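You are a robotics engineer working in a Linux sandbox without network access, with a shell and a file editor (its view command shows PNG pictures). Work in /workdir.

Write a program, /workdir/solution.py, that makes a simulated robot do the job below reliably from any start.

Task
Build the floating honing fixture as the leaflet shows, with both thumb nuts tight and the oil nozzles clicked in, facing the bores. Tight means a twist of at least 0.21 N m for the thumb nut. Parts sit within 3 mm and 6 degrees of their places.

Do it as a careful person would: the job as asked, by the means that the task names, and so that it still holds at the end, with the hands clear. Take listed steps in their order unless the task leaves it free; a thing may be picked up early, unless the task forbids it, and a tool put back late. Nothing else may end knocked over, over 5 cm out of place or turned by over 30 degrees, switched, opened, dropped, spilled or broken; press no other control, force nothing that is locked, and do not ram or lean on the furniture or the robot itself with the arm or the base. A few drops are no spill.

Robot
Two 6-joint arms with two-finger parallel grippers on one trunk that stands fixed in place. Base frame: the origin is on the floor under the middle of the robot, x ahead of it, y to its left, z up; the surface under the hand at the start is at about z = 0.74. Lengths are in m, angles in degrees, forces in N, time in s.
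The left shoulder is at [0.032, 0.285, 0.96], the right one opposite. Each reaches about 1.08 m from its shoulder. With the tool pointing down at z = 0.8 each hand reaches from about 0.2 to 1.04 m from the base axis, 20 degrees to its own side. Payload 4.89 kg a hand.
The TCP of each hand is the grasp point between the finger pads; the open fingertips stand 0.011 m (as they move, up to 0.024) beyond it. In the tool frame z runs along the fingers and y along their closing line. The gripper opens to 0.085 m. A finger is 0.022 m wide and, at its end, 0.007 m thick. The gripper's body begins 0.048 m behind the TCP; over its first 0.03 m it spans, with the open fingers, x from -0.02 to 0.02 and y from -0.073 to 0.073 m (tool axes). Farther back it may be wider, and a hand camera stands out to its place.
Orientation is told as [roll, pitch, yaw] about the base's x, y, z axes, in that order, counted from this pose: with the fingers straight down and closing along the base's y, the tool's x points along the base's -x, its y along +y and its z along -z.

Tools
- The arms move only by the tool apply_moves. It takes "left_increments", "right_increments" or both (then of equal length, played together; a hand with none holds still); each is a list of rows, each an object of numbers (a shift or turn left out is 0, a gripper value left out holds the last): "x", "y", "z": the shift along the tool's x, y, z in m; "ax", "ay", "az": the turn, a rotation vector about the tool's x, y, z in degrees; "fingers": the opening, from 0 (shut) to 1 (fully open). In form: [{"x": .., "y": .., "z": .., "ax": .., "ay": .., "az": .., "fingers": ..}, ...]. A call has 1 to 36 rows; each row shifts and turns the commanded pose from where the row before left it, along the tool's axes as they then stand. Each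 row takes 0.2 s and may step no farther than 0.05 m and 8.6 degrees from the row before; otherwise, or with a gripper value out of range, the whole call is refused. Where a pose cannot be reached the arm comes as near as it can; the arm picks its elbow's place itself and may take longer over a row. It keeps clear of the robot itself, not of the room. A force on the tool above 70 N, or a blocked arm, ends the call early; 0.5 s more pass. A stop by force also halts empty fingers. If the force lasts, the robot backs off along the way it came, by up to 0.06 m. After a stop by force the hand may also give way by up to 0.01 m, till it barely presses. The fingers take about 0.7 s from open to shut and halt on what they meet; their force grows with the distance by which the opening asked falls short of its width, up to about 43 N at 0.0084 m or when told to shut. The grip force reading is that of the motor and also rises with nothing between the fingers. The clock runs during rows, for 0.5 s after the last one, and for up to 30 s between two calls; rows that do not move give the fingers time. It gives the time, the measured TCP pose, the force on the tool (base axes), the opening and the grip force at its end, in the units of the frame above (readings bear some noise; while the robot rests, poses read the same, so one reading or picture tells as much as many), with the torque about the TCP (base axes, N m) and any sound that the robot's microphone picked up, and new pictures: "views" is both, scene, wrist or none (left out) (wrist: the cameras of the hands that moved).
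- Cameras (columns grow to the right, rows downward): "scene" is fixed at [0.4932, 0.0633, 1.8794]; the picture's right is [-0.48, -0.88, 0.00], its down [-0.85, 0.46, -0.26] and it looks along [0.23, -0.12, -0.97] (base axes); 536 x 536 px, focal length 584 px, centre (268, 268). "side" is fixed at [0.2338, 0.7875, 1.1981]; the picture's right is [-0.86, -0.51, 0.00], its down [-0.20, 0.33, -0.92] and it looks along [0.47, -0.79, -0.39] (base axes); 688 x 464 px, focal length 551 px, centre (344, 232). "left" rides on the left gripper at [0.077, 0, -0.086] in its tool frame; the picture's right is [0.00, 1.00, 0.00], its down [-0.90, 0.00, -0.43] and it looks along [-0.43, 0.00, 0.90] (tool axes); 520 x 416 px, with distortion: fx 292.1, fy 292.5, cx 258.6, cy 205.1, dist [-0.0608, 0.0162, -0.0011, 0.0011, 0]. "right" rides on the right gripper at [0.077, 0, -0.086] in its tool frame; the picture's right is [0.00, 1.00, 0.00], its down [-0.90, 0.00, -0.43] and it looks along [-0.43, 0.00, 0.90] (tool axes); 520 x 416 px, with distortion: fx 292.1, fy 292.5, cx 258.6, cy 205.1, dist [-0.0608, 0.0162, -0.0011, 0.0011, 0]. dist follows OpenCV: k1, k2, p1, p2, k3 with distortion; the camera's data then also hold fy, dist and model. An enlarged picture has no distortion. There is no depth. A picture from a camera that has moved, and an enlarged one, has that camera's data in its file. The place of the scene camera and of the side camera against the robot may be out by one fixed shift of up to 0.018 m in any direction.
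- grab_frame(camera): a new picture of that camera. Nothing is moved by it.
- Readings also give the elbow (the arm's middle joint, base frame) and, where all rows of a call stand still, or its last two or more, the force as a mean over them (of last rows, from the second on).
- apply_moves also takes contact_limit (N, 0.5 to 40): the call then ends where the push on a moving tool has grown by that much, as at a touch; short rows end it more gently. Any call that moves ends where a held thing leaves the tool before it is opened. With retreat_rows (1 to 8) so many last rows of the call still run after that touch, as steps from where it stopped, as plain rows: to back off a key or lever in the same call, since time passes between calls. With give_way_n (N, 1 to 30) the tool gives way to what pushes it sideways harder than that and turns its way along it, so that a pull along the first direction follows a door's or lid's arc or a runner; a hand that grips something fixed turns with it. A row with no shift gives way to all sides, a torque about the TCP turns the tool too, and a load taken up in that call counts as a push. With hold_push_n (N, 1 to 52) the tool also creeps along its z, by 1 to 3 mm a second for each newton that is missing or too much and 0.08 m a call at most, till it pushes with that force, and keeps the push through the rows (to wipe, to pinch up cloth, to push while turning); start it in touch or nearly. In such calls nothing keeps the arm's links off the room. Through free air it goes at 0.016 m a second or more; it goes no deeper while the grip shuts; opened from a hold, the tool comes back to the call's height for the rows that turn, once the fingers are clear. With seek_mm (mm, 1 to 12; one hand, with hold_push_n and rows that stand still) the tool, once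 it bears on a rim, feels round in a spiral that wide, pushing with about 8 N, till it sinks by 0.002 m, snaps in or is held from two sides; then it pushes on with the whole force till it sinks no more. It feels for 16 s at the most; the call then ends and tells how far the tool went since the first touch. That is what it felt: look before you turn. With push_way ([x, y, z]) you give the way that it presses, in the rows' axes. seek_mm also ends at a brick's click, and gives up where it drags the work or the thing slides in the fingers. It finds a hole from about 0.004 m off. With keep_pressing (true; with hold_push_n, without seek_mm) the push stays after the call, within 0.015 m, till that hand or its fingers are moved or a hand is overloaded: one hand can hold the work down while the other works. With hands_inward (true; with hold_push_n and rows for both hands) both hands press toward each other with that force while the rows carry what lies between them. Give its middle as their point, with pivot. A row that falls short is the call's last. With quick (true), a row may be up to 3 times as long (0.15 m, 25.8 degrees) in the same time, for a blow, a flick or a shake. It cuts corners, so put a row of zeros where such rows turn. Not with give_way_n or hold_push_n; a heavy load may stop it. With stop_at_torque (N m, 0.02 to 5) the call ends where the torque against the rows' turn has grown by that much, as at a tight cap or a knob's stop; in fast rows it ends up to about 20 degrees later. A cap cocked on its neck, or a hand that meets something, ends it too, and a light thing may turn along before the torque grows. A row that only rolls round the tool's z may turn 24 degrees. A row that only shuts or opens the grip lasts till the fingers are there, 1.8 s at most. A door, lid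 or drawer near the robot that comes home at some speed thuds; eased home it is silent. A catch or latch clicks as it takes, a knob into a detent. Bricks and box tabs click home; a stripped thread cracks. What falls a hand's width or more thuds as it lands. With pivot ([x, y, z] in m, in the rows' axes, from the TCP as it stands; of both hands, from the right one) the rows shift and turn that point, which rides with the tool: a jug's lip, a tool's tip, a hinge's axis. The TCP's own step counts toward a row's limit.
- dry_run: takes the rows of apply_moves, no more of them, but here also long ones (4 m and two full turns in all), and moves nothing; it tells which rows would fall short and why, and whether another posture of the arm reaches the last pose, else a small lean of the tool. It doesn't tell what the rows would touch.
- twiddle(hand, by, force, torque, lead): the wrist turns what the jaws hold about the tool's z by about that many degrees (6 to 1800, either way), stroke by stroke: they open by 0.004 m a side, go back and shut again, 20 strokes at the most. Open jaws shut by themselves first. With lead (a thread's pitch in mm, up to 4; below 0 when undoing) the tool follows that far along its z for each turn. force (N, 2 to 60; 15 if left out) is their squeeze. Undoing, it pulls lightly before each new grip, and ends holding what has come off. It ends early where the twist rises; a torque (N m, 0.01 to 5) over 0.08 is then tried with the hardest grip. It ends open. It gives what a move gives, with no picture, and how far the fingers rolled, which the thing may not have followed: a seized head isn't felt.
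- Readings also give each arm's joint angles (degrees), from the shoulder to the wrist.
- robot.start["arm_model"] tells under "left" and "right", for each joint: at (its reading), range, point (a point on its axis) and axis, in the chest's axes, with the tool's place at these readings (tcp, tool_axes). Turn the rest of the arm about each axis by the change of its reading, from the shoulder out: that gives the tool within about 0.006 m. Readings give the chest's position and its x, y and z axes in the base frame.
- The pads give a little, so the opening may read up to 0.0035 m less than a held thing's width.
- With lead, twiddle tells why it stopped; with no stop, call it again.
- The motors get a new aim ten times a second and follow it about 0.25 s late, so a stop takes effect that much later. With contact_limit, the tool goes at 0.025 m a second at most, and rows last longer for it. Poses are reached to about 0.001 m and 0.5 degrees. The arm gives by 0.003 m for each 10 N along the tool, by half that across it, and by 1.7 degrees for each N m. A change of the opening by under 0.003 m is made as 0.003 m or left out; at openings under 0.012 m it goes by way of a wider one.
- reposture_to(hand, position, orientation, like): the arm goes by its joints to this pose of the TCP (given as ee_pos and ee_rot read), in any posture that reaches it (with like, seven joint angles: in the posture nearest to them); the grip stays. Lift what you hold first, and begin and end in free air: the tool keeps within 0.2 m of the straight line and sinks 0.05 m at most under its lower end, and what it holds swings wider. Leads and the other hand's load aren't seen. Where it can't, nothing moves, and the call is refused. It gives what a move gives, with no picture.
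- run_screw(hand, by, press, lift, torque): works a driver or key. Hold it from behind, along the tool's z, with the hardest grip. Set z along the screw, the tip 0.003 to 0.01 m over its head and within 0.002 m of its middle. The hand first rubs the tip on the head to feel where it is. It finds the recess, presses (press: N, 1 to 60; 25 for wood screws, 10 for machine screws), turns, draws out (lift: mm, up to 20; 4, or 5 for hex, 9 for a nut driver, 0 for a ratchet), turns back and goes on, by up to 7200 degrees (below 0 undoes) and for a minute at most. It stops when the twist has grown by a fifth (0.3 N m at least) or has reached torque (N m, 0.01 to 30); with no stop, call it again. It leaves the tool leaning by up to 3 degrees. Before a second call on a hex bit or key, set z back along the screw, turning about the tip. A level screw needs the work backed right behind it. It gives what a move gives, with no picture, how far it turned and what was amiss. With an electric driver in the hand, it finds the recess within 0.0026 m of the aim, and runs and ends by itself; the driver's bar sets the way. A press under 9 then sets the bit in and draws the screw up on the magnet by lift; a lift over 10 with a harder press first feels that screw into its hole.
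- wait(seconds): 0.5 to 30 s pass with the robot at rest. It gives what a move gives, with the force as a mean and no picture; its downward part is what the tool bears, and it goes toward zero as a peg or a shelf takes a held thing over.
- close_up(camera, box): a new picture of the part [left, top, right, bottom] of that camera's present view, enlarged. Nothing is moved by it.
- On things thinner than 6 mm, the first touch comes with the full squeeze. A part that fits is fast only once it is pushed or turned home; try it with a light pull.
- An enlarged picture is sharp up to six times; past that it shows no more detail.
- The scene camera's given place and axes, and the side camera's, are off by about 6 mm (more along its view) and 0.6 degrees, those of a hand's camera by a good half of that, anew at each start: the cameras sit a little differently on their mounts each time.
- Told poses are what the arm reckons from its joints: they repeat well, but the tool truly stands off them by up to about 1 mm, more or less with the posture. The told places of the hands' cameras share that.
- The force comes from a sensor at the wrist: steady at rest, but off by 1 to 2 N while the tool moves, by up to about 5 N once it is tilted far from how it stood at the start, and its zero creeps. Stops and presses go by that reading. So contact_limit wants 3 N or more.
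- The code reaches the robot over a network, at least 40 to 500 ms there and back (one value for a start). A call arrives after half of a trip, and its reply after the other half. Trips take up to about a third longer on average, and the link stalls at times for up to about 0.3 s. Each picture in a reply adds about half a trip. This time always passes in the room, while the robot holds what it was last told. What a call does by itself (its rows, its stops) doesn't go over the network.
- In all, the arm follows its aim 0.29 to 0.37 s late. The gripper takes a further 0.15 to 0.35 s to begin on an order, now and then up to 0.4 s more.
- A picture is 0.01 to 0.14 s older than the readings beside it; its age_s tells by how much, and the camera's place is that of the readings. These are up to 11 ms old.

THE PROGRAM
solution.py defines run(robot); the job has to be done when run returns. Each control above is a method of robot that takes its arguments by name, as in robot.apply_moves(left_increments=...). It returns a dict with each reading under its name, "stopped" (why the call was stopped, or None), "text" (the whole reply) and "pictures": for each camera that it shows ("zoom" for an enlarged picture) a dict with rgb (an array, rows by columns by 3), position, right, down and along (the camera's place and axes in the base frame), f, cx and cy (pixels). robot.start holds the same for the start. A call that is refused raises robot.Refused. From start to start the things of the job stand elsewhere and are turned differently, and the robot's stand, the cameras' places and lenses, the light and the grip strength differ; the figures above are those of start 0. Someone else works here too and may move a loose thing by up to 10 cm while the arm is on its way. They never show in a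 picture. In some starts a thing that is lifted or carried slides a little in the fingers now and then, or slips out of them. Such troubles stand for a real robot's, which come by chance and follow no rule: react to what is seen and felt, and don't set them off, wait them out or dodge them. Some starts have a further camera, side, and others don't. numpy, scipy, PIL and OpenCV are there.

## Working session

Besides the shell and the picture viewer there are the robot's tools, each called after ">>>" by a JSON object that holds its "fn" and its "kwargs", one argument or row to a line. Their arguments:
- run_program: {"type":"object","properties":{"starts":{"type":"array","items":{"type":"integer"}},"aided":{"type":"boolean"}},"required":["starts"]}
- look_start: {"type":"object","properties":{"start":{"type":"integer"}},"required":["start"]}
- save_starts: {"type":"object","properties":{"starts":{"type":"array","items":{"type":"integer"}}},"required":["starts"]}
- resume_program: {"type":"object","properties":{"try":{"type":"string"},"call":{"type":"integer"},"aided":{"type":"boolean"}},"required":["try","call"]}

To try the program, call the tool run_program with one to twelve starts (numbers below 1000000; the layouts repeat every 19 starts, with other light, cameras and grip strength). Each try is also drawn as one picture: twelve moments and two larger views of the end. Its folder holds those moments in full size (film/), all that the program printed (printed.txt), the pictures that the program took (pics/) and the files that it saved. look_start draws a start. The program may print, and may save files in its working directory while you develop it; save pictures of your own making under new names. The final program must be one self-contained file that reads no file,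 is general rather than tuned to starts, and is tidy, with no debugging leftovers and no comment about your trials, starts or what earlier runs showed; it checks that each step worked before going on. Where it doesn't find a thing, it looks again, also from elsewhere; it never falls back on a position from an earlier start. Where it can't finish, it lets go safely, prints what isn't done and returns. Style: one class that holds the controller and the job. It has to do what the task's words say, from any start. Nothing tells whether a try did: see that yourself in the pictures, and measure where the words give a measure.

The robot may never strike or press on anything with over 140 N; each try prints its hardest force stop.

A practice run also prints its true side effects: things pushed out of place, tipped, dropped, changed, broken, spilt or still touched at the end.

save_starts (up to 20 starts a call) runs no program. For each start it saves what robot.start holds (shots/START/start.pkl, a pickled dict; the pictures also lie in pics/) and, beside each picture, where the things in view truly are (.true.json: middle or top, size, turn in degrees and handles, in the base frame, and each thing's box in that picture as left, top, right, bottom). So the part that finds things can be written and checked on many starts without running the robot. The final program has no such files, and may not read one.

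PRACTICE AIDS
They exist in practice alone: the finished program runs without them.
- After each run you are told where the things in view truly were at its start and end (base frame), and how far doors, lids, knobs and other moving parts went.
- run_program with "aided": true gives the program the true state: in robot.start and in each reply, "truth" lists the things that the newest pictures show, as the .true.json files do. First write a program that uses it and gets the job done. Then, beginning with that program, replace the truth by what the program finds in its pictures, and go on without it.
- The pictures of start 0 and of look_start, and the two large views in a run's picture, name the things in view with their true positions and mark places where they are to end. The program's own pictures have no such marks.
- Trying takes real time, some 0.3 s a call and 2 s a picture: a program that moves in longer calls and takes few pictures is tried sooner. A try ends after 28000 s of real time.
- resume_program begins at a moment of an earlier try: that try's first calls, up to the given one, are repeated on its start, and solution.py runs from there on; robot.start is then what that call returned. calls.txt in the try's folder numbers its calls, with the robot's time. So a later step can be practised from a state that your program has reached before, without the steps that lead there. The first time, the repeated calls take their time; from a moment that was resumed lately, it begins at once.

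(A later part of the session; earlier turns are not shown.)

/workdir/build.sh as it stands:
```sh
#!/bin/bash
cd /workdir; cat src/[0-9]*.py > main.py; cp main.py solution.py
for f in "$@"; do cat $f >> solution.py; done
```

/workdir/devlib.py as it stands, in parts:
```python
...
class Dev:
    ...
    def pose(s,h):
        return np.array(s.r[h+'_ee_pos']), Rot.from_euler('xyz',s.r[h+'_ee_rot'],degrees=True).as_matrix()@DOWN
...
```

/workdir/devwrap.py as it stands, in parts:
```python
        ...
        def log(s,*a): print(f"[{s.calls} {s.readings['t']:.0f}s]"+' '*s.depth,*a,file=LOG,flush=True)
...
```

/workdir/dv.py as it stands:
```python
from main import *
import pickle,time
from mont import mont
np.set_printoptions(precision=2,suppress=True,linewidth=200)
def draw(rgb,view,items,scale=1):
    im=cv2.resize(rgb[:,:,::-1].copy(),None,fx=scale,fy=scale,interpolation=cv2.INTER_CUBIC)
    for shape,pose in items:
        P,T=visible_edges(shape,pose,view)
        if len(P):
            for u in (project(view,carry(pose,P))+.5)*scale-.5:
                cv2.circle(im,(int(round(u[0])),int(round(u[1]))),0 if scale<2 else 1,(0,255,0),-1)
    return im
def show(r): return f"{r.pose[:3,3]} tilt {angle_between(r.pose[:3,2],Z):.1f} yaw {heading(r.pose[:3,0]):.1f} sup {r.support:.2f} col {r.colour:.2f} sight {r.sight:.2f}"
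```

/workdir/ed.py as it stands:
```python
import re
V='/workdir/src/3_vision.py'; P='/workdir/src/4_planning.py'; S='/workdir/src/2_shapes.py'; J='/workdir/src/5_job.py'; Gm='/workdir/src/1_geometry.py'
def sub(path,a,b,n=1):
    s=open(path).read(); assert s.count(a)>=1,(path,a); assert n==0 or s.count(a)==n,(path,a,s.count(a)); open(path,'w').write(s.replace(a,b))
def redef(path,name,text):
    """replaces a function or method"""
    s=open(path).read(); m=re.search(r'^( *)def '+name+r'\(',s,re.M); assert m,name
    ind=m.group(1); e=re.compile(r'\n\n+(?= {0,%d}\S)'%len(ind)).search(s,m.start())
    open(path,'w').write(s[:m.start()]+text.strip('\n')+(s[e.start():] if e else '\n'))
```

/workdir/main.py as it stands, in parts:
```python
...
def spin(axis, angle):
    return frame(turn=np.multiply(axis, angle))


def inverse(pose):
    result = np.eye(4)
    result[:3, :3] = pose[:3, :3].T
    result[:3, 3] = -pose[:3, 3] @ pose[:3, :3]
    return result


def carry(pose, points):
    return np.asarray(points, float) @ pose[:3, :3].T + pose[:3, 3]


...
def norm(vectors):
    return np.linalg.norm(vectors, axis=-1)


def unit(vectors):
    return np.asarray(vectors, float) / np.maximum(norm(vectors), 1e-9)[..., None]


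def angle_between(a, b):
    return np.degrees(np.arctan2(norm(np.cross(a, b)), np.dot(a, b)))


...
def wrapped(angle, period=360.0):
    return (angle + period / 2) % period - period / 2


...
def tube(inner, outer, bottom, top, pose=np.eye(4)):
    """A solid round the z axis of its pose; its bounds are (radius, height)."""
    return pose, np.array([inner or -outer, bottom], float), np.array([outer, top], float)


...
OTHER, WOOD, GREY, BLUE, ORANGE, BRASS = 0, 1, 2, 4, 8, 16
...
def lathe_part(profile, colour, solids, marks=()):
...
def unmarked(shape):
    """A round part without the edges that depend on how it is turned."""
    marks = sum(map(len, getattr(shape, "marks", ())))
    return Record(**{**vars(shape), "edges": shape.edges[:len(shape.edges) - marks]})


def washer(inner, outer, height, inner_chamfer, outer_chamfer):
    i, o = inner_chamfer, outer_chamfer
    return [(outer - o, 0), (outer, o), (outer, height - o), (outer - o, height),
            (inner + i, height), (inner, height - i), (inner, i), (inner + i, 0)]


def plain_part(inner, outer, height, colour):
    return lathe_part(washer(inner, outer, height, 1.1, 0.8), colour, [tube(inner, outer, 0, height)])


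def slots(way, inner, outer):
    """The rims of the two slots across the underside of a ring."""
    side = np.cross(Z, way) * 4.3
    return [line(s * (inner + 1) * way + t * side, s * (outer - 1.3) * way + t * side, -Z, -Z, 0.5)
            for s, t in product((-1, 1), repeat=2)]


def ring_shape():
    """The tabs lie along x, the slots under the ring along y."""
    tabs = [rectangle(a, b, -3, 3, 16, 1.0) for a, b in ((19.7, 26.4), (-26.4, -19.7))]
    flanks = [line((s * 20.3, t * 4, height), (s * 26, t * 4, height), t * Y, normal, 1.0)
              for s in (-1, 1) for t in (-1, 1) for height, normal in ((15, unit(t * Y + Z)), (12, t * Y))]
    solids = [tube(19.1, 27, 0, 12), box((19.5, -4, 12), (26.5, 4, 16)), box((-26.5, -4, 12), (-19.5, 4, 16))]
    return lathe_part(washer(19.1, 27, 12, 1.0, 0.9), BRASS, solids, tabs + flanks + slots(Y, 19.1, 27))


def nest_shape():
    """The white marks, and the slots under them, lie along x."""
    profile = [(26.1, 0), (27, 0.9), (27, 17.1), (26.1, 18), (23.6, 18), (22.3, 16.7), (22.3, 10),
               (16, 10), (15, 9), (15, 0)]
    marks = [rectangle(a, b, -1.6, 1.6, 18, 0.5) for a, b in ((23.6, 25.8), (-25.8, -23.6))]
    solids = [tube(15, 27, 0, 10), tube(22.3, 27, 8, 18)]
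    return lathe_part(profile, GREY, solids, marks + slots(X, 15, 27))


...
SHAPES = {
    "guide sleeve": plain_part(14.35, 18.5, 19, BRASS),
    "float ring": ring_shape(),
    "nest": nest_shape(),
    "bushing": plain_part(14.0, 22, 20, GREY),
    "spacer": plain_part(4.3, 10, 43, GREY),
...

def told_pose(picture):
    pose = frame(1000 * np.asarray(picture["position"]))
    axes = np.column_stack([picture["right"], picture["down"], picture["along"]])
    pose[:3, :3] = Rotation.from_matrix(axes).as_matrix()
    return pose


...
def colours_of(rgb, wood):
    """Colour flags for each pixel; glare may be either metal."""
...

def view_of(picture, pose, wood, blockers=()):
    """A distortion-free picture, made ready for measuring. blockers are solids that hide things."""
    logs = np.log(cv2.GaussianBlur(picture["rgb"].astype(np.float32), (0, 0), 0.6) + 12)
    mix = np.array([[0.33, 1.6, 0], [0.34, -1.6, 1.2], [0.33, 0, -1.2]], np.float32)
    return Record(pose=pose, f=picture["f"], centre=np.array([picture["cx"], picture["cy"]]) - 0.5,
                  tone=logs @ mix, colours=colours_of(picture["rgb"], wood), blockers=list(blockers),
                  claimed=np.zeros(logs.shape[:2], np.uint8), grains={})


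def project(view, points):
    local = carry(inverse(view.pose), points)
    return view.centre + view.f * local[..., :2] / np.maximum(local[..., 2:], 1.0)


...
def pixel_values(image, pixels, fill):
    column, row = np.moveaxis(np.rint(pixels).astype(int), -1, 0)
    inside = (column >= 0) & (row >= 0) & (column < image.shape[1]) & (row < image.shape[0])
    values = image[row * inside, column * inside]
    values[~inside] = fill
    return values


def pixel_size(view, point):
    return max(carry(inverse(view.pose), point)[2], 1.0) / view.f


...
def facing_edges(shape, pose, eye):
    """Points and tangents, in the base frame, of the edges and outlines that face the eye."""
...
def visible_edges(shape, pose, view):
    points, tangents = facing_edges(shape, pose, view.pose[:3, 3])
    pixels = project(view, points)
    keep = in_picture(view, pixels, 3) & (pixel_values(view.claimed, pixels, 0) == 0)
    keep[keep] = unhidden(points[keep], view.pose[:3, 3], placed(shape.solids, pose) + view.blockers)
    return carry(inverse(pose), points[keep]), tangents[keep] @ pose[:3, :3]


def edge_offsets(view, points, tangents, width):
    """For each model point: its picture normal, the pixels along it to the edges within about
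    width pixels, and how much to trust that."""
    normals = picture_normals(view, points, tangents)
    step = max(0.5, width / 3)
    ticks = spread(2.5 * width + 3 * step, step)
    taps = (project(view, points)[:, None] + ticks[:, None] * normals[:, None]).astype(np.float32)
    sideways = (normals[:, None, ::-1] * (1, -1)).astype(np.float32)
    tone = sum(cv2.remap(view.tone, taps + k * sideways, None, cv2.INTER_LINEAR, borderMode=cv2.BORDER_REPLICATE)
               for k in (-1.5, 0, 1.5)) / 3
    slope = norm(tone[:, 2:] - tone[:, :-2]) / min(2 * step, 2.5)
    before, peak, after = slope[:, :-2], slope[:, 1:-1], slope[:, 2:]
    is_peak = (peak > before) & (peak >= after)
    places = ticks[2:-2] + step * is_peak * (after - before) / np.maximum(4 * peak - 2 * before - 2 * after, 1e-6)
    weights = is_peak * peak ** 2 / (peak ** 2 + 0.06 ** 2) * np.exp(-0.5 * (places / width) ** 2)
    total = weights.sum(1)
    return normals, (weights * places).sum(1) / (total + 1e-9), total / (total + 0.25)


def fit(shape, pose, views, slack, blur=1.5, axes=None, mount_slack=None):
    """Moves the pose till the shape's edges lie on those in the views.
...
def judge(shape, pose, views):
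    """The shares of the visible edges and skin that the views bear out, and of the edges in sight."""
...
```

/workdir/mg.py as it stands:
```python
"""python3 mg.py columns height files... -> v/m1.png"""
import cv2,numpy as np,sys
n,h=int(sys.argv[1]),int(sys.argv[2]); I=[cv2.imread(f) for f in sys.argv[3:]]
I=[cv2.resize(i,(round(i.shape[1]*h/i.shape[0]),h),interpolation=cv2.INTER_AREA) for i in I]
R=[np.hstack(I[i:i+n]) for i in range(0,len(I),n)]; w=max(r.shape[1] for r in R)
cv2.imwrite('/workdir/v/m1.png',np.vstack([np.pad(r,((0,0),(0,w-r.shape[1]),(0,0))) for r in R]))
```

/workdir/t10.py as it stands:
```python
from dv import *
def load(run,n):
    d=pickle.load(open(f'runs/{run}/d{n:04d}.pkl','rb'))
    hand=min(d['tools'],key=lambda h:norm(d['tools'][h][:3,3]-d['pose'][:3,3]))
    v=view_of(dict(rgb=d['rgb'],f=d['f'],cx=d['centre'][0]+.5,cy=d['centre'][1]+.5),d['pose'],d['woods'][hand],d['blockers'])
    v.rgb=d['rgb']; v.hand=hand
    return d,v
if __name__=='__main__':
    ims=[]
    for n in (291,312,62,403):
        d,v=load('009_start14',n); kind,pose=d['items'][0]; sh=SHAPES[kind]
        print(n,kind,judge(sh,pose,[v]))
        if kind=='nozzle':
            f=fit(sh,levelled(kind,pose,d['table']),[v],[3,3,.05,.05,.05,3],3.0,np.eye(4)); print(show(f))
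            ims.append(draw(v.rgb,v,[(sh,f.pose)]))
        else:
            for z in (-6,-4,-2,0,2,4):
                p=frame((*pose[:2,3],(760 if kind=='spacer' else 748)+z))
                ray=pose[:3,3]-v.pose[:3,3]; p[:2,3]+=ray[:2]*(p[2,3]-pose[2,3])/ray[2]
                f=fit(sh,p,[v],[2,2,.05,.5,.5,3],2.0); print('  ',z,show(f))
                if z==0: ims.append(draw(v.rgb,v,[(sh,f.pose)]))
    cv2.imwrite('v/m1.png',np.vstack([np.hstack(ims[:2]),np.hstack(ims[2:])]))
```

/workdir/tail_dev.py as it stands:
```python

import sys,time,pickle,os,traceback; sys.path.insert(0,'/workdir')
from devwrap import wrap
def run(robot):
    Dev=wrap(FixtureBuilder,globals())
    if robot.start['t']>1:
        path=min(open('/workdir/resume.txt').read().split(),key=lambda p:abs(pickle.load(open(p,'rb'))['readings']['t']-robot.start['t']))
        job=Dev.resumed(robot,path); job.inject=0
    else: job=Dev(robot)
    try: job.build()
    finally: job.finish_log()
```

View /workdir/v/m1.png

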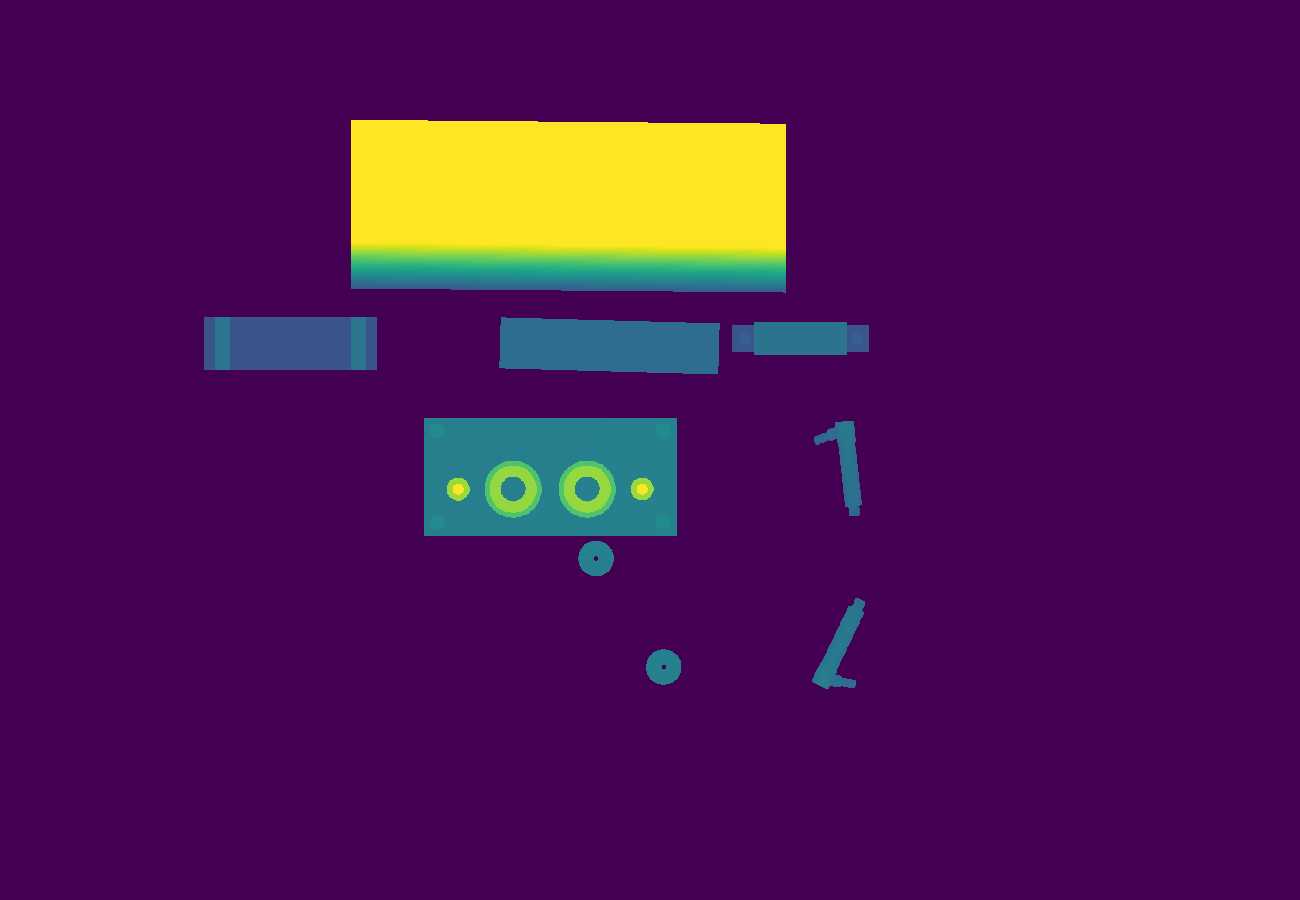

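```bash
cd /workdir; cat sim.py simall.sh; python3 - <<'EOF'
import pickle
W=pickle.load(open('/workdir/worlds.pkl','rb')); print(type(W),list(W)[:30] if hasattr(W,'keys') else len(W))
EOF
ls shots | head -50
```

```text
"""Kinematic dry run of the plan on stored worlds."""
from dv import *
import main,sys,copy
from t3 import truth
from t7 import KIND
W=pickle.load(open('worlds.pkl','rb'))
class R:
    class Refused(Exception): pass
class Sim(FixtureBuilder):
    def __init__(s,things,start,verbose=False):
        s.robot=R; s.things=copy.deepcopy(things); s.plate=s.things[0]; s.table=s.plate.pose[2,3]-20; s.start=start
        s.shoulders={'left':np.array([60,420,960.]),'right':np.array([60,-420,960.])}
        if hasattr(Sim,'SH'): s.shoulders=Sim.SH
        s.tools={'left':frame((579,175,1104))@DOWN,'right':frame((494,-265,1097))@DOWN}; s.open=dict.fromkeys(HANDS,85.3)
        s.holds=dict.fromkeys(HANDS); s.doubts=[]; s.drops=[]; s.snags=[]; s.shaken=False; s.clicked=False; [setattr(t,'measured',False) for t in s.things]; s.plate_poses={h:s.plate.pose for h in HANDS}; s.readings={'text':'snap','stopped':None}
        s.seq=[]; s.rows=0; s.next_width=0; s.low=[]; s.verbose=verbose
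    def tool(s,h): return s.tools[h].copy()
    def opening(s,h): return s.open[h]
    def call(s,control,**k):
        s.clicked=True
        if control=='twiddle': s.readings['fingers rolled']=900; return 'torque'
        h='left' if 'left_increments' in k else 'right'
        for r in k[h+'_increments']:
            s.rows+=1
            s.tools[h]=s.tools[h]@frame([1000*r.get(a,0) for a in 'xyz'],[r.get(a,0) for a in('ax','ay','az')])
            if 'fingers' in r: s.open[h]=max(r['fingers']*85.3,s.next_width)
            a=posture(s.shoulders[h],s.tools[h])
            if a.stretch>814 or abs(a.roll)>200: s.low.append((h,round(a.stretch),round(a.roll)))
    def close_on(s,hand,part,grip):
        s.next_width=grip.width; FixtureBuilder.close_on(s,hand,part,grip); s.next_width=0
    def get_bearings(s): pass
    def survey(s):
        G=truth(s.start)
        for x in G:
            k=KIND[x['name']]; c=np.array(x['centre'])*1000
            if lacking(s.things,k) and k in('float ring','guide sleeve') and not s.covers() and min([norm(centre_of(t)-c) for t in W[s.start] if t.kind==k]+[99])>20:
                s.things.append(Record(kind=k,pose=frame((*c[:2],s.table),(x['yaw']+90)*Z),loose=True,moves=0,measured=False))
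    def inspect(s,h,p):
        p.measured=True
        if lies_flat(p.kind,p.pose,s.table): p.pose=levelled(p.kind,p.pose,s.table)
    def inspect_hold(s,*a): pass
    def inspect_plate(s,h): return s.plate.pose
    def inspect_seat(s,h,part,place): s.seq[-1]+='!'; return 0
    def grasp(s,h,part,pick):
        s.seq.append(f"{part.kind.split()[-1][:3]}{h[0].upper()}{pick.cost:.0f}"+('/sl%d'%pick.grip.key[-1] if pick.grip.key[-1] else '')+('/sp' if pick.grip.key[0]=='spout' else ''))
        if s.verbose: print(part.kind,h,centre_of(part).round(),pick.grip.key,round(pick.cost,1))
        FixtureBuilder.grasp(s,h,part,pick)
    def persist(s,action,*a,**k):
        try: action(*a); return True
        except RuntimeError as e: s.seq.append('FAIL '+str(e)); s.holds=dict.fromkeys(HANDS); raise
    def drag(s,h,p,k,way): FixtureBuilder.drag(s,h,p,k,way); s.seq[-1]+=f'(drag{way[:2].round()})'
Sim.SH={'left':np.array([60,420,960.]),'right':np.array([60,-420,960.])}
if __name__=='__main__':
    for st in [int(a) for a in sys.argv[1:] if a!='-v'] or range(19,38):
        t=time.time(); j=Sim(W[st],st,'-v' in sys.argv)
        import io,contextlib
        with contextlib.redirect_stdout(sys.stdout if j.verbose else io.StringIO()): j.build()
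        print(st%19,'%.0fs'%(time.time()-t),'rows',j.rows,' '.join(j.seq),j.low[:3],flush=True)
cd /workdir; python3 sim.py 19 20 21 22 23 24 25 26 27 28 > s1.out 2>&1 & python3 sim.py 29 30 31 32 33 34 35 36 37 > s2.out 2>&1; wait; cat s1.out s2.out
<class 'dict'> [19, 20, 21, 22, 23, 24, 25, 26, 27, 28, 29, 30, 31, 32, 33, 34, 35, 36, 37]
0
1
10
11
12
13
14
15
16
17
18
2
3
4
5
6
7
8
9
```

```bash
cd /workdir; cat > t33.py <<'EOF'
from t10 import *
import glob
for run in sorted(glob.glob('runs/02[12]_*')+glob.glob('runs/01[46]_*')):
    run=run.split('/')[1]; F=sorted(glob.glob(f'runs/{run}/d*_see_nest.jpg'))
    if not F: continue
    d,v=load(run,int(F[0].split('/')[2][1:5])); g=v.rgb.astype(np.float32)
    hp=g-cv2.GaussianBlur(g,(0,0),1.5); lo=cv2.GaussianBlur(g,(0,0),2).mean(2)
    out=[]
    for a,b in ((0,25),(25,50),(50,90),(90,140),(140,220)):
        m=(lo>=a)&(lo<b)
        out.append('%.1f'%(1.48*np.median(abs(hp[m]))) if m.sum()>500 else ' - ')
    du=norm(v.tone[:,2:]-v.tone[:,:-2])/2; m=lo[:,1:-1]<np.percentile(lo,10)
    print(run,'median %3d dark %3d'%(np.median(lo),np.percentile(lo,10)),'noise by level',*out,'| tone slope dark %.3f all %.3f'%(np.median(du[m]),np.median(du)))
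EOF
python3 t33.py
```

```text
014_start58 median  99 dark  30 noise by level 1.4 1.4 1.0 0.8  -  | tone slope dark 0.035 all 0.007
014_start60 median 100 dark  31 noise by level 1.2 1.3 0.8 0.6  -  | tone slope dark 0.029 all 0.006
014_start63 median  86 dark  24 noise by level 1.8 1.9 1.4 1.3  -  | tone slope dark 0.042 all 0.011
014_start68 median  90 dark  27 noise by level 1.2 1.1 0.7 0.6  -  | tone slope dark 0.032 all 0.007
016_start102 median  93 dark  28 noise by level 1.4 1.3 0.9 0.8  -  | tone slope dark 0.033 all 0.007
016_start103 median  86 dark  26 noise by level 2.1 1.9 1.4 1.3  -  | tone slope dark 0.049 all 0.012
016_start112 median  73 dark   9 noise by level 1.8 2.1 1.5 1.5  -  | tone slope dark 0.064 all 0.016
016_start95 median  76 dark  21 noise by level 2.3 2.4 1.8 1.8  -  | tone slope dark 0.064 all 0.017
016_start97 median  95 dark  31 noise by level 1.3 1.4 0.8 0.7  -  | tone slope dark 0.031 all 0.007
016_start99 median 106 dark  35 noise by level 1.0 1.3 0.9 0.6 0.6 | tone slope dark 0.030 all 0.006
021_start124 median  81 dark  24 noise by level 1.2 1.0 0.7 0.7  -  | tone slope dark 0.030 all 0.007
021_start126 median 114 dark  36 noise by level 1.8 1.7 1.9 1.1 1.1 | tone slope dark 0.032 all 0.008
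021_start127 median 123 dark  41 noise by level 1.4 1.6 1.4 0.8 0.8 | tone slope dark 0.032 all 0.007
021_start129 median 104 dark  31 noise by level 1.7 1.9 1.6 1.2  -  | tone slope dark 0.038 all 0.010
021_start130 median 122 dark  38 noise by level 2.7 3.3 2.8 2.2 2.2 | tone slope dark 0.059 all 0.014
021_start132 median 110 dark  34 noise by level 2.6 3.2 2.6 2.1 2.2 | tone slope dark 0.063 all 0.015
022_start126 median 122 dark  39 noise by level 1.0 1.4 1.0 0.7 0.7 | tone slope dark 0.025 all 0.006
022_start133 median 104 dark  33 noise by level 1.7 2.1 1.4 1.1 1.1 | tone slope dark 0.043 all 0.009
022_start134 median  87 dark  27 noise by level 1.8 1.5 1.2 1.1  -  | tone slope dark 0.040 all 0.010
022_start135 median  85 dark  28 noise by level 1.2 1.1 0.7 0.6  -  | tone slope dark 0.028 all 0.007
022_start136 median  98 dark  32 noise by level 2.4 2.8 2.0 1.8  -  | tone slope dark 0.059 all 0.014
022_start137 median 111 dark  35 noise by level 1.6 1.9 1.5 1.1 1.1 | tone slope dark 0.040 all 0.008
022_start138 median  88 dark  26 noise by level 2.4 2.4 1.9 1.8  -  | tone slope dark 0.062 all 0.016
022_start140 median 100 dark  31 noise by level 1.1 1.1 0.8 0.6  -  | tone slope dark 0.028 all 0.006
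022_start141 median  72 dark  20 noise by level 2.7 2.7 2.1 2.1  -  | tone slope dark 0.080 all 0.020
022_start144 median  91 dark  29 noise by level 1.7 1.4 1.0 0.9  -  | tone slope dark 0.040 all 0.008
022_start150 median 120 dark  21 noise by level 1.9 2.7 2.1 1.7 1.7 | tone slope dark 0.053 all 0.011
```

```bash
cd /workdir; cat > e13.py <<'EOF'
from ed import *
redef(V,'view_of','''
def view_of(picture, pose, wood, blockers=()):
    """A distortion-free picture, made ready for measuring. blockers are solids that hide things;
    noise is the slope of tone that the camera's grain alone makes at each pixel."""
    logs = np.log(cv2.GaussianBlur(picture["rgb"].astype(np.float32), (0, 0), 0.6) + 12)
    tone = logs @ np.array([[0.33, 1.6, 0], [0.34, -1.6, 1.2], [0.33, 0, -1.2]], np.float32)
    level = np.exp(cv2.GaussianBlur(tone[..., 0], (0, 0), 2))
    noise = np.median(norm(tone[::4, 2:] - tone[::4, :-2]) / 2 * level[::4, 1:-1]) / level
    return Record(pose=pose, f=picture["f"], centre=np.array([picture["cx"], picture["cy"]]) - 0.5,
                  tone=tone, noise=noise, colours=colours_of(picture["rgb"], wood), blockers=list(blockers),
                  claimed=np.zeros(logs.shape[:2], np.uint8), grains={})
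''')
sub(V,'''    taps = (project(view, points)[:, None] + ticks[:, None] * normals[:, None]).astype(np.float32)
''','''    pixels = project(view, points)
    taps = (pixels[:, None] + ticks[:, None] * normals[:, None]).astype(np.float32)
''')
sub(V,'''    weights = is_peak * peak ** 2 / (peak ** 2 + 0.06 ** 2) * np.exp(-0.5 * (places / width) ** 2)
''','''    power = np.maximum(peak ** 2 - (NOISE_C * pixel_values(view.noise, pixels, 0)[:, None]) ** 2, 0)
    weights = is_peak * power / (power + 0.06 ** 2) * np.exp(-0.5 * (places / width) ** 2)
''')
sub(V,'''def told_pose(''','''NOISE_C = 1.3
def told_pose(''')
EOF
python3 e13.py; ./build.sh tail_dev.py; cat > t34.py <<'EOF'
from t10 import *
import glob,main,collections
data=collections.defaultdict(list)
for f in sorted(glob.glob('runs/022_*/d*_see_*.jpg')+glob.glob('runs/021_*/d*_see_*.jpg')+glob.glob('runs/022_*/d*_seat_*.jpg')):
    run=f.split('/')[1]; n=int(f.split('/')[2][1:5]); d,v=load(run,n); kind,pose=d['items'][0]
    tag='phantom' if run=='022_start141' and n>230 else kind+(' seat' if 'seat' in f else '')
    out=[]
    for c in (0,1.0,1.3,1.6,2.0):
        main.NOISE_C=c; out.append(judge(unmarked(SHAPES[kind]),pose,[v])['merit'])
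    if out[0]>.45: data[tag].append(out)
for k,a in data.items(): a=np.array(a); print('%-18s'%k,len(a),'median',np.median(a,0),'min',a.min(0),'max',a.max(0))
EOF
python3 t34.py
```

```text
guide sleeve       50 median [0.88 0.87 0.87 0.87 0.86] min [0.75 0.75 0.75 0.74 0.74] max [0.93 0.93 0.92 0.91 0.91]
bridge             49 median [0.86 0.86 0.86 0.86 0.86] min [0.75 0.75 0.75 0.75 0.75] max [0.92 0.92 0.92 0.92 0.92]
float ring         54 median [0.67 0.65 0.63 0.61 0.59] min [0.46 0.43 0.41 0.39 0.37] max [0.85 0.84 0.84 0.84 0.83]
nest               60 median [0.8  0.77 0.76 0.74 0.72] min [0.56 0.51 0.49 0.48 0.47] max [0.88 0.83 0.81 0.81 0.8 ]
bushing            37 median [0.83 0.81 0.81 0.81 0.8 ] min [0.74 0.74 0.73 0.72 0.69] max [0.9  0.9  0.9  0.89 0.89]
spacer             33 median [0.73 0.72 0.71 0.71 0.7 ] min [0.65 0.65 0.64 0.64 0.62] max [0.84 0.83 0.82 0.81 0.8 ]
thumb nut          36 median [0.8  0.79 0.78 0.78 0.76] min [0.7  0.69 0.68 0.67 0.66] max [0.87 0.86 0.86 0.86 0.86]
nozzle             71 median [0.82 0.82 0.82 0.82 0.81] min [0.64 0.64 0.64 0.64 0.64] max [0.9  0.89 0.89 0.89 0.88]
guide sleeve seat  24 median [0.92 0.92 0.92 0.92 0.92] min [0.89 0.89 0.89 0.89 0.89] max [0.96 0.96 0.96 0.96 0.96]
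float ring seat    23 median [0.87 0.87 0.87 0.87 0.87] min [0.81 0.81 0.81 0.81 0.81] max [0.91 0.91 0.91 0.91 0.91]
nest seat          22 median [0.83 0.81 0.8  0.79 0.78] min [0.8  0.67 0.59 0.54 0.48] max [0.87 0.83 0.83 0.82 0.82]
bushing seat       20 median [0.88 0.87 0.87 0.87 0.87] min [0.8  0.8  0.79 0.78 0.78] max [0.93 0.93 0.92 0.92 0.92]
spacer seat        20 median [0.83 0.82 0.82 0.82 0.81] min [0.73 0.72 0.71 0.71 0.69] max [0.87 0.87 0.86 0.86 0.86]
bridge seat        9 median [0.92 0.92 0.92 0.92 0.92] min [0.84 0.84 0.84 0.84 0.84] max [0.95 0.95 0.95 0.95 0.95]
thumb nut seat     18 median [0.83 0.82 0.82 0.81 0.8 ] min [0.8  0.79 0.78 0.74 0.68] max [0.87 0.85 0.84 0.84 0.84]
nozzle seat        18 median [0.79 0.78 0.78 0.78 0.78] min [0.59 0.59 0.59 0.59 0.59] max [0.84 0.83 0.83 0.83 0.83]
phantom            11 median [0.69 0.53 0.43 0.39 0.33] min [0.53 0.31 0.19 0.09 0.02] max [0.78 0.6  0.48 0.41 0.36]
```

```bash
cd /workdir; cat > t35.py <<'EOF'
from t10 import *
import glob,main,collections
main.NOISE_C=1.5; L=[]
for f in sorted(glob.glob('runs/022_*/d*_see_float_ring.jpg')+glob.glob('runs/021_*/d*_see_float_ring.jpg')+glob.glob('runs/016_*/d*_see_float_ring.jpg')):
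    run=f.split('/')[1]; n=int(f.split('/')[2][1:5]); d,v=load(run,n); kind,pose=d['items'][0]
    j=judge(unmarked(SHAPES[kind]),pose,[v]); L.append((j['merit'],j['support'],j['colour'],f))
L=[l for l in sorted(L) if l[0]>.3]
for l in L[:12]: print('%.2f %.2f %.2f %s'%l)
import subprocess; subprocess.run(['python3','mg.py','4','380']+[l[3] for l in L[:8]])
EOF
python3 t35.py
```

```text
0.33 0.35 0.96 runs/022_start126/d0141_see_float_ring.jpg
0.39 0.41 0.96 runs/021_start129/d0126_see_float_ring.jpg
0.40 0.41 0.96 runs/021_start126/d0088_see_float_ring.jpg
0.43 0.45 0.95 runs/022_start135/d0110_see_float_ring.jpg
0.45 0.46 0.95 runs/022_start135/d0144_see_float_ring.jpg
0.45 0.46 0.95 runs/022_start135/d0108_see_float_ring.jpg
0.46 0.48 0.96 runs/022_start150/d0200_see_float_ring.jpg
0.49 0.51 0.96 runs/016_start112/d0159_see_float_ring.jpg
0.51 0.53 0.96 runs/022_start150/d0179_see_float_ring.jpg
0.52 0.54 0.95 runs/016_start97/d0140_see_float_ring.jpg
0.52 0.54 0.95 runs/016_start97/d0106_see_float_ring.jpg
0.53 0.55 0.96 runs/016_start112/d0182_see_float_ring.jpg
```

View /workdir/v/m1.png

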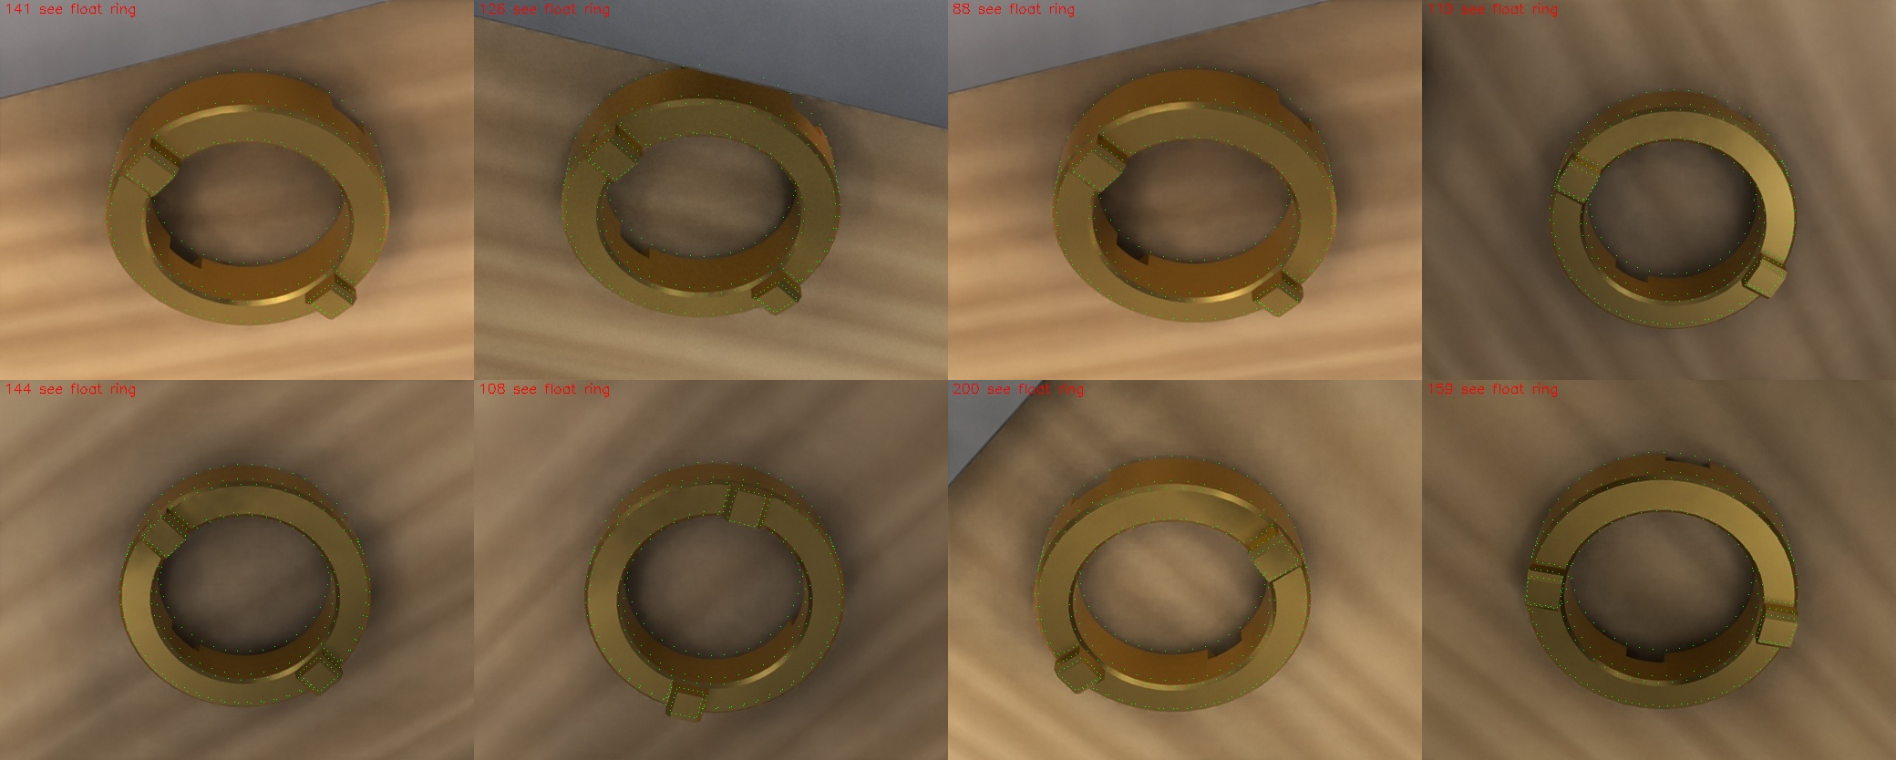

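```bash
cd /workdir; cat > t36.py <<'EOF'
from t10 import *
import glob,main,sys
main.NOISE_C=1.5
kind=sys.argv[1]; base=unmarked(SHAPES[kind])
P={'float ring':dict(i=19.1,o=27,h=12,ic=1.0,oc=.9),'guide sleeve':dict(i=14.35,o=18.5,h=19,ic=1.1,oc=.8),'bushing':dict(i=14,o=22,h=20,ic=1.1,oc=.8),'spacer':dict(i=4.3,o=10,h=43,ic=1.1,oc=.8)}[kind]
def make(p):
    s=lathe_part(washer(p['i'],p['o'],p['h'],p['ic'],p['oc']),base.colour,[tube(p['i'],p['o'],0,p['h'])]); return Record(**{**vars(base),'edges':s.edges,'rods':s.rods})
data=[]
for f in sorted(glob.glob('runs/02[12]_*/d*_see_%s.jpg'%kind.replace(' ','_'))):
    run=f.split('/')[1]; n=int(f.split('/')[2][1:5]); d,v=load(run,n); k,pose=d['items'][0]
    if pose[2,2]>.9999 and pose[2,3]<742 and judge(base,pose,[v])['colour']>.9: data.append((v,pose))
data=data[::max(1,len(data)//24)]; print(len(data))
def score(p,free=False):
    s=make(p); R=[fit(s,pose,[v],[3,3,4,6,6,6] if free else [1,1,.05,.05,.05,1],.6 if not free else 2.0,np.eye(4)) for v,pose in data]
    if free: print('tilt',np.array([angle_between(r.pose[:3,2],Z) for r in R]).round(1),'\ndz',np.array([r.pose[2,3]-p0[2,3] for r,(v,p0) in zip(R,data)]).round(1),'\nsup',np.array([r.support for r in R]))
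    return np.mean([r.support for r in R])
print(score(P,True)); best=score(P); print(best)
for step in (.3,.15):
    for k in P:
        for sg in (1,-1):
            ok=False
            while True:
                q=dict(P); q[k]=round(q[k]+sg*step,2)
                if q[k]<.1: break
                s=score(q)
                if s>best+5e-4: best,P,ok=s,q,True
                else: break
            if ok: break
    print(step,best,P,flush=True)
print(score(P,True))
EOF
python3 t36.py "float ring" > o0.txt & python3 t36.py "spacer" > o1.txt; wait; cat o0.txt o1.txt
```

```text
28
tilt [0.7 0.3 0.1 0.4 0.9 0.5 0.4 0.5 0.5 0.6 0.4 0.4 0.5 0.5 0.5 0.4 0.6 0.5 0.3 0.3 0.4 0.4 0.5 0.5 0.5 0.7 0.2 0.3] 
dz [ 0.8  1.2  1.2  0.9 -0.4  0.9  0.7  1.2  0.8  1.2  1.1  0.9  1.1  0.5  2.3  2.1  0.4  0.5  1.3  1.5  1.4  1.2  1.3  0.7  0.7  1.6  0.5  1.4] 
sup [0.86 0.86 0.84 0.84 0.86 0.88 0.89 0.81 0.83 0.79 0.84 0.84 0.84 0.85 0.85 0.85 0.85 0.84 0.84 0.84 0.85 0.82 0.84 0.84 0.84 0.85 0.8  0.83]
0.8415487721617014
0.7529080847353785
0.3 0.880762931809748 {'i': 19.4, 'o': 27, 'h': 12.3, 'ic': 1.0, 'oc': 0.6}
0.15 0.8945509686858718 {'i': 19.4, 'o': 27, 'h': 12.0, 'ic': 0.85, 'oc': 0.6}
tilt [0.2 0.2 0.2 0.1 0.3 0.2 0.1 0.1 0.  0.1 0.  0.1 0.1 0.3 0.1 0.  0.1 0.1 0.1 0.1 0.  0.1 0.1 0.3 0.2 0.2 0.2 0.1] 
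dz [ 0.   0.4  0.4  0.  -1.1  0.2 -0.2  0.4  0.   0.3  0.4  0.1  0.4 -0.6  1.5  1.3 -0.4 -0.2  0.5  0.6  0.6  0.4  0.5 -0.2 -0.2  0.9 -0.3  0.6] 
sup [0.93 0.93 0.87 0.9  0.93 0.94 0.93 0.87 0.9  0.9  0.89 0.91 0.89 0.95 0.9  0.9  0.9  0.89 0.9  0.91 0.9  0.85 0.89 0.92 0.88 0.9  0.89 0.9 ]
0.9022210649345199
33
tilt [0.4 0.2 0.3 2.3 0.4 0.4 0.4 0.8 0.5 0.5 0.4 1.1 0.3 0.6 0.5 0.4 0.9 1.1 1.  0.7 0.8 0.6 1.2 1.1 0.3 1.2 0.2 0.5 0.3 0.9 1.  0.6 0.3] 
dz [ 1.   0.9 -0.8 -1.3 -0.1 -0.2 -0.4  0.6  0.4 -0.4 -0.   0.6 -0.  -0.6 -0.6 -0.2  1.   1.7  0.  -0.8 -0.3  0.3  0.1  0.2  0.2 -0.1 -0.2 -0.3 -0.3 -0.6  0.3  0.3  0.4] 
sup [0.85 0.82 0.68 0.72 0.73 0.71 0.69 0.79 0.74 0.71 0.73 0.73 0.73 0.76 0.8  0.69 0.74 0.78 0.77 0.74 0.72 0.8  0.82 0.63 0.73 0.68 0.79 0.82 0.75 0.73 0.72 0.76 0.83]
0.7484419715621184
0.7404812306526081
0.3 0.7804621622849403 {'i': 4.3, 'o': 10, 'h': 43, 'ic': 0.8, 'oc': 0.8}
0.15 0.783677263094174 {'i': 4.3, 'o': 10, 'h': 43.45, 'ic': 0.8, 'oc': 0.8}
tilt [0.1 0.1 0.2 2.1 0.1 0.1 0.2 0.5 0.3 0.1 0.2 0.7 0.2 0.2 0.1 0.1 0.5 0.7 0.5 0.3 0.7 0.3 0.9 1.  0.1 0.9 0.1 0.6 0.2 0.7 0.6 0.2 0.2] 
dz [ 0.9  1.  -0.7 -1.2 -0.2 -0.1 -0.2  0.4  0.3 -0.4  0.   0.5 -0.1 -0.6 -0.6 -0.4  0.7  1.8  0.1 -0.7 -0.4  0.2 -0.   0.4  0.1 -0.2 -0.6 -0.1 -0.3 -0.8 -0.1  0.1  0.3] 
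sup [0.89 0.87 0.7  0.76 0.75 0.75 0.71 0.82 0.77 0.73 0.74 0.76 0.76 0.8  0.84 0.72 0.78 0.81 0.79 0.76 0.75 0.83 0.84 0.68 0.78 0.7  0.83 0.93 0.78 0.75 0.77 0.79 0.89]
0.7824889734566665
```

```bash
cd /workdir; python3 - <<'EOF'
s=open('t36.py').read()
s=s.replace("'spacer':dict(i=4.3,o=10,h=43,ic=1.1,oc=.8)}","'spacer':dict(i=4.3,o=10,h=43,ic=1.1,oc=.8),'nest':dict(o=27,oc=.9,h=18,i=22.3,ic=1.3,f=10,b=15,bc=1),'thumb nut':dict(o=15.8,oc=.65,h=20,i=4.2,ic=1.2,f=6,b=9)}")
s=s.replace("    s=lathe_part(washer(p['i'],p['o'],p['h'],p['ic'],p['oc']),","""    o,oc,h,i,ic=(p[k] for k in('o','oc','h','i','ic'))
    prof=washer(i,o,h,ic,oc)
    if kind=='nest': prof=[(o-oc,0),(o,oc),(o,h-oc),(o-oc,h),(i+ic,h),(i,h-ic),(i,p['f']),(p['b']+p['bc'],p['f']),(p['b'],p['f']-p['bc']),(p['b'],0)]
    if kind=='thumb nut': prof=[(p['b']-.6,0),(p['b'],.6),(p['b'],p['f']),(o-oc,p['f']),(o,p['f']+oc),(o,h-oc),(o-oc,h),(i+ic,h),(i,h-ic),(i,0)]
    s=lathe_part(prof,""")
open('t36.py','w').write(s)
EOF
(python3 t36.py "guide sleeve"; python3 t36.py nest) > o0.txt & (python3 t36.py "bushing"; python3 t36.py "thumb nut") > o1.txt; wait; cat o0.txt o1.txt | grep -v "^tilt\|^sup"
```

```text
46
dz [ 0.9  0.7  0.2  0.1  0.4  0.1  0.2  0.1 -0.  -0.9 -0.9  0.2  0.1  0.   0.6  0.4  0.6  0.3  0.4 -0.6 -1.5 -0.2  0.3  0.2  1.4  1.2 -0.1 -0.2  0.3  0.5  0.3  0.3  0.1 -0.1  0.2  0.9  0.7  1.   0.4
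  0.9  0.1  0.4 -0.5  0.5  0.5  0.2] 
 0.94 0.86 0.92 0.9  0.91 0.93 0.94]
0.9019119003516063
0.8917187753955222
0.3 0.8917187753955222 {'i': 14.35, 'o': 18.5, 'h': 19, 'ic': 1.1, 'oc': 0.8}
0.15 0.912587221287853 {'i': 14.5, 'o': 18.5, 'h': 19, 'ic': 0.95, 'oc': 0.95}
dz [ 1.1  0.9  0.4  0.2  0.4  0.3  0.4  0.2  0.1 -0.8 -0.8  0.4  0.2  0.2  0.7  0.5  0.6  0.3  0.5 -0.4 -1.3  0.   0.6  0.3  1.5  1.3 -0.1 -0.1  0.5  0.5  0.4  0.5  0.2 -0.1  0.2  1.1  0.8  1.   0.5
  1.   0.3  0.5 -0.   0.6  0.7  0.5] 
 0.94 0.88 0.94 0.93 0.93 0.95 0.95]
0.9219098151214691
29
dz [ 0.1  0.1  0.5  0.2  0.   0.3  0.2  0.4  0.5  0.3  0.4  0.2 -0.4  0.3 -0.4  1.2  1.4 -0.1 -0.3  0.6  0.3  0.4  0.1  1.1  1.3  1.2  1.1 -0.1 -0.1] 
0.785134492419277
0.7732381410416266
0.3 0.8390187796931794 {'o': 27, 'oc': 0.9, 'h': 18, 'i': 22.6, 'ic': 1.3, 'f': 10, 'b': 14.7, 'bc': 1}
0.15 0.8575320033396614 {'o': 27, 'oc': 1.05, 'h': 18, 'i': 22.45, 'ic': 1.3, 'f': 10.15, 'b': 14.7, 'bc': 0.85}
dz [ 0.1  0.2  0.5  0.3  0.1  0.4  0.2  0.4  0.6  0.4  0.4  0.3 -0.4  0.4 -0.4  1.3  1.5 -0.  -0.1  0.7  0.4  0.6  0.3  1.2  1.4  1.3  1.1  0.1 -0. ] 
0.8735635183930794
35
dz [ 0.6  0.2  0.7  0.2 -0.4 -0.2 -0.3 -0.1  0.   0.  -0.   0.3 -0.3 -0.1  0.1  0.3 -0.2 -0.3 -0.4 -0.1  0.3  1.   1.4 -0.8  0.6  0.3  0.7 -0.1 -0.  -0.3 -0.4 -0.5 -0.1 -0.1  0.6] 
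0.8378008895259411
0.8262346886834959
0.3 0.8262346886834959 {'i': 14, 'o': 22, 'h': 20, 'ic': 1.1, 'oc': 0.8}
0.15 0.8402365757868095 {'i': 14, 'o': 22, 'h': 20.15, 'ic': 0.95, 'oc': 0.95}
dz [ 0.9  0.8  1.   0.5 -0.1  0.1  0.2  0.3  0.3  0.4  0.3  0.6 -0.   0.2  0.4  0.6  0.2  0.1 -0.1  0.2  0.6  1.3  1.7 -0.5  0.6  0.6  0.9  0.3  0.3 -0.  -0.  -0.2  0.2  0.3  0.7] 
0.8514349240038376
36
dz [-0.1 -0.4 -0.9 -0.7 -1.4 -2.  -0.6 -2.  -1.7 -0.4 -1.3 -0.8 -0.6 -0.9 -1.2 -1.5 -1.2 -1.7 -0.7 -0.9 -0.5 -0.7  0.1 -0.6 -1.1 -1.6 -1.7 -1.  -1.3 -1.3 -0.9 -2.2 -1.5 -0.2 -1.3 -1. ] 
0.818247778161919
0.7916440952710384
0.3 0.8228944238692528 {'o': 15.8, 'oc': 0.65, 'h': 19.1, 'i': 4.2, 'ic': 1.2, 'f': 5.4, 'b': 9}
0.15 0.8237071532495465 {'o': 15.8, 'oc': 0.65, 'h': 19.1, 'i': 4.2, 'ic': 1.2, 'f': 5.25, 'b': 9}
dz [ 0.7  0.6  0.4  0.4 -0.3 -0.1  0.5 -0.9 -0.4  0.5  0.1  0.3  0.7  0.2 -0.3 -0.1  0.4 -0.4  0.5  0.1  0.7  0.4  1.2  0.6  0.2 -0.5 -0.5  0.4 -0.2  0.   0.1 -0.5 -0.6  0.9 -0.   0.2] 
0.8279658750756815
```

```bash
cd /workdir; cat > e14.py <<'EOF'
from ed import *
sub(S,'washer(inner, outer, height, 1.1, 0.8), colour','washer(inner, outer, height, 0.95, 0.9), colour')
sub(S,'plain_part(14.35, 18.5','plain_part(14.5, 18.5')
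sub(S,'[tube(19.1, 27, 0, 12), box','[tube(19.4, 27, 0, 12), box')
sub(S,'washer(19.1, 27, 12, 1.0, 0.9), BRASS, solids, tabs + flanks + slots(Y, 19.1, 27))','washer(19.4, 27, 12, 0.85, 0.6), BRASS, solids, tabs + flanks + slots(Y, 19.1, 27))')
sub(S,'''[(26.1, 0), (27, 0.9), (27, 17.1), (26.1, 18), (23.6, 18), (22.3, 16.7), (22.3, 10),
               (16, 10), (15, 9), (15, 0)]''','''[(26, 0), (27, 1), (27, 17), (26, 18), (23.75, 18), (22.45, 16.7), (22.45, 10.1),
               (15.55, 10.1), (14.7, 9.25), (14.7, 0)]''')
sub(V,'NOISE_C = 1.3\n','NOISE_C = 1.5\n')
EOF
python3 e14.py; ./build.sh tail_dev.py; cat > t37.py <<'EOF'
from t10 import *
import glob,main,sys
def scores(shape,pose,view):
    width = max(0.8, 0.3 / pixel_size(view, pose[:3, 3]))
    on_top = carry(inverse(pose), view.pose[:3, 3])[2] > 0
    marks = Record(edges=np.vstack([mark for mark in shape.marks if (mark[0, 2] > 0) == on_top]), rods=())
    angles, scores = np.arange(0, 180, 1.5), []
    for angle in angles:
        points, tangents = facing_edges(marks, pose @ spin(Z, angle), view.pose[:3, 3])
        trust = edge_offsets(view, points, tangents, width)[2]
        radial = abs((unit(np.cross(pose[:3, 2], points - pose[:3, 3])) * tangents).sum(1)) < 0.7
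        scores.append(np.mean(trust[radial]) * np.mean(trust))
    return angles,np.array(scores)
for kind in ('nest','float ring'):
    L=[]
    for f in sorted(glob.glob('runs/02[12]_*/d*_se*_%s.jpg'%kind.replace(' ','_'))+glob.glob('runs/016_*/d*_se*_%s.jpg'%kind.replace(' ','_'))):
        run=f.split('/')[1]; n=int(f.split('/')[2][1:5]); d,v=load(run,n); k,pose=d['items'][0]
        if run=='022_start141' and n>230 or abs(pose[2,2])<.9: continue
        x=fit(unmarked(SHAPES[kind]),pose,[v],[2,2,3,3,3,1],2.0)
        if x.merit<.5: print('skip',f,x.merit); continue
        A,s=scores(SHAPES[kind],x.pose,v); b=s.argmax(); o=s[abs(wrapped(A-A[b],180))>5].max()
        L.append((o/s[b],s[b],wrapped(A[b],180),run,n,x.merit))
    L.sort(reverse=True); print(kind,len(L),'min merit %.2f'%min(l[-1] for l in L))
    for l in L[:8]+[l for l in L[8:] if abs(l[2])>3]: print('  ratio %.2f best %.2f at %.1f %s %d merit %.2f'%l)
EOF
python3 t37.py
```

```text
skip runs/021_start129/d0167_see_nest.jpg 0.029906319878184543
nest 131 min merit 0.78
  ratio 0.66 best 0.60 at 0.0 016_start99 223 merit 0.90
  ratio 0.63 best 0.60 at -7.5 022_start141 124 merit 0.87
  ratio 0.60 best 0.65 at 0.0 016_start103 254 merit 0.92
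  ratio 0.58 best 0.62 at 0.0 022_start150 267 merit 0.87
  ratio 0.58 best 0.66 at 0.0 021_start130 179 merit 0.87
  ratio 0.58 best 0.67 at 0.0 021_start130 181 merit 0.85
  ratio 0.57 best 0.62 at 0.0 016_start102 168 merit 0.90
  ratio 0.57 best 0.64 at 0.0 021_start124 223 merit 0.89
  ratio 0.53 best 0.55 at -67.5 022_start141 195 merit 0.80
  ratio 0.51 best 0.56 at -16.5 022_start141 193 merit 0.78
  ratio 0.48 best 0.62 at -28.5 022_start141 217 merit 0.87
  ratio 0.45 best 0.56 at -24.0 016_start112 203 merit 0.84
  ratio 0.44 best 0.57 at 28.5 022_start141 191 merit 0.85
skip runs/016_start102/d0132_see_float_ring.jpg 0.00789334040986864
float ring 122 min merit 0.80
  ratio 0.35 best 0.61 at 0.0 021_start126 112 merit 0.84
  ratio 0.32 best 0.62 at 0.0 022_start137 152 merit 0.90
  ratio 0.31 best 0.63 at 0.0 016_start97 126 merit 0.90
  ratio 0.30 best 0.60 at 0.0 016_start99 124 merit 0.89
  ratio 0.29 best 0.59 at 0.0 022_start135 130 merit 0.90
  ratio 0.29 best 0.64 at 0.0 021_start124 140 merit 0.93
  ratio 0.27 best 0.64 at 0.0 016_start103 198 merit 0.92
  ratio 0.27 best 0.55 at 0.0 022_start138 110 merit 0.85
```

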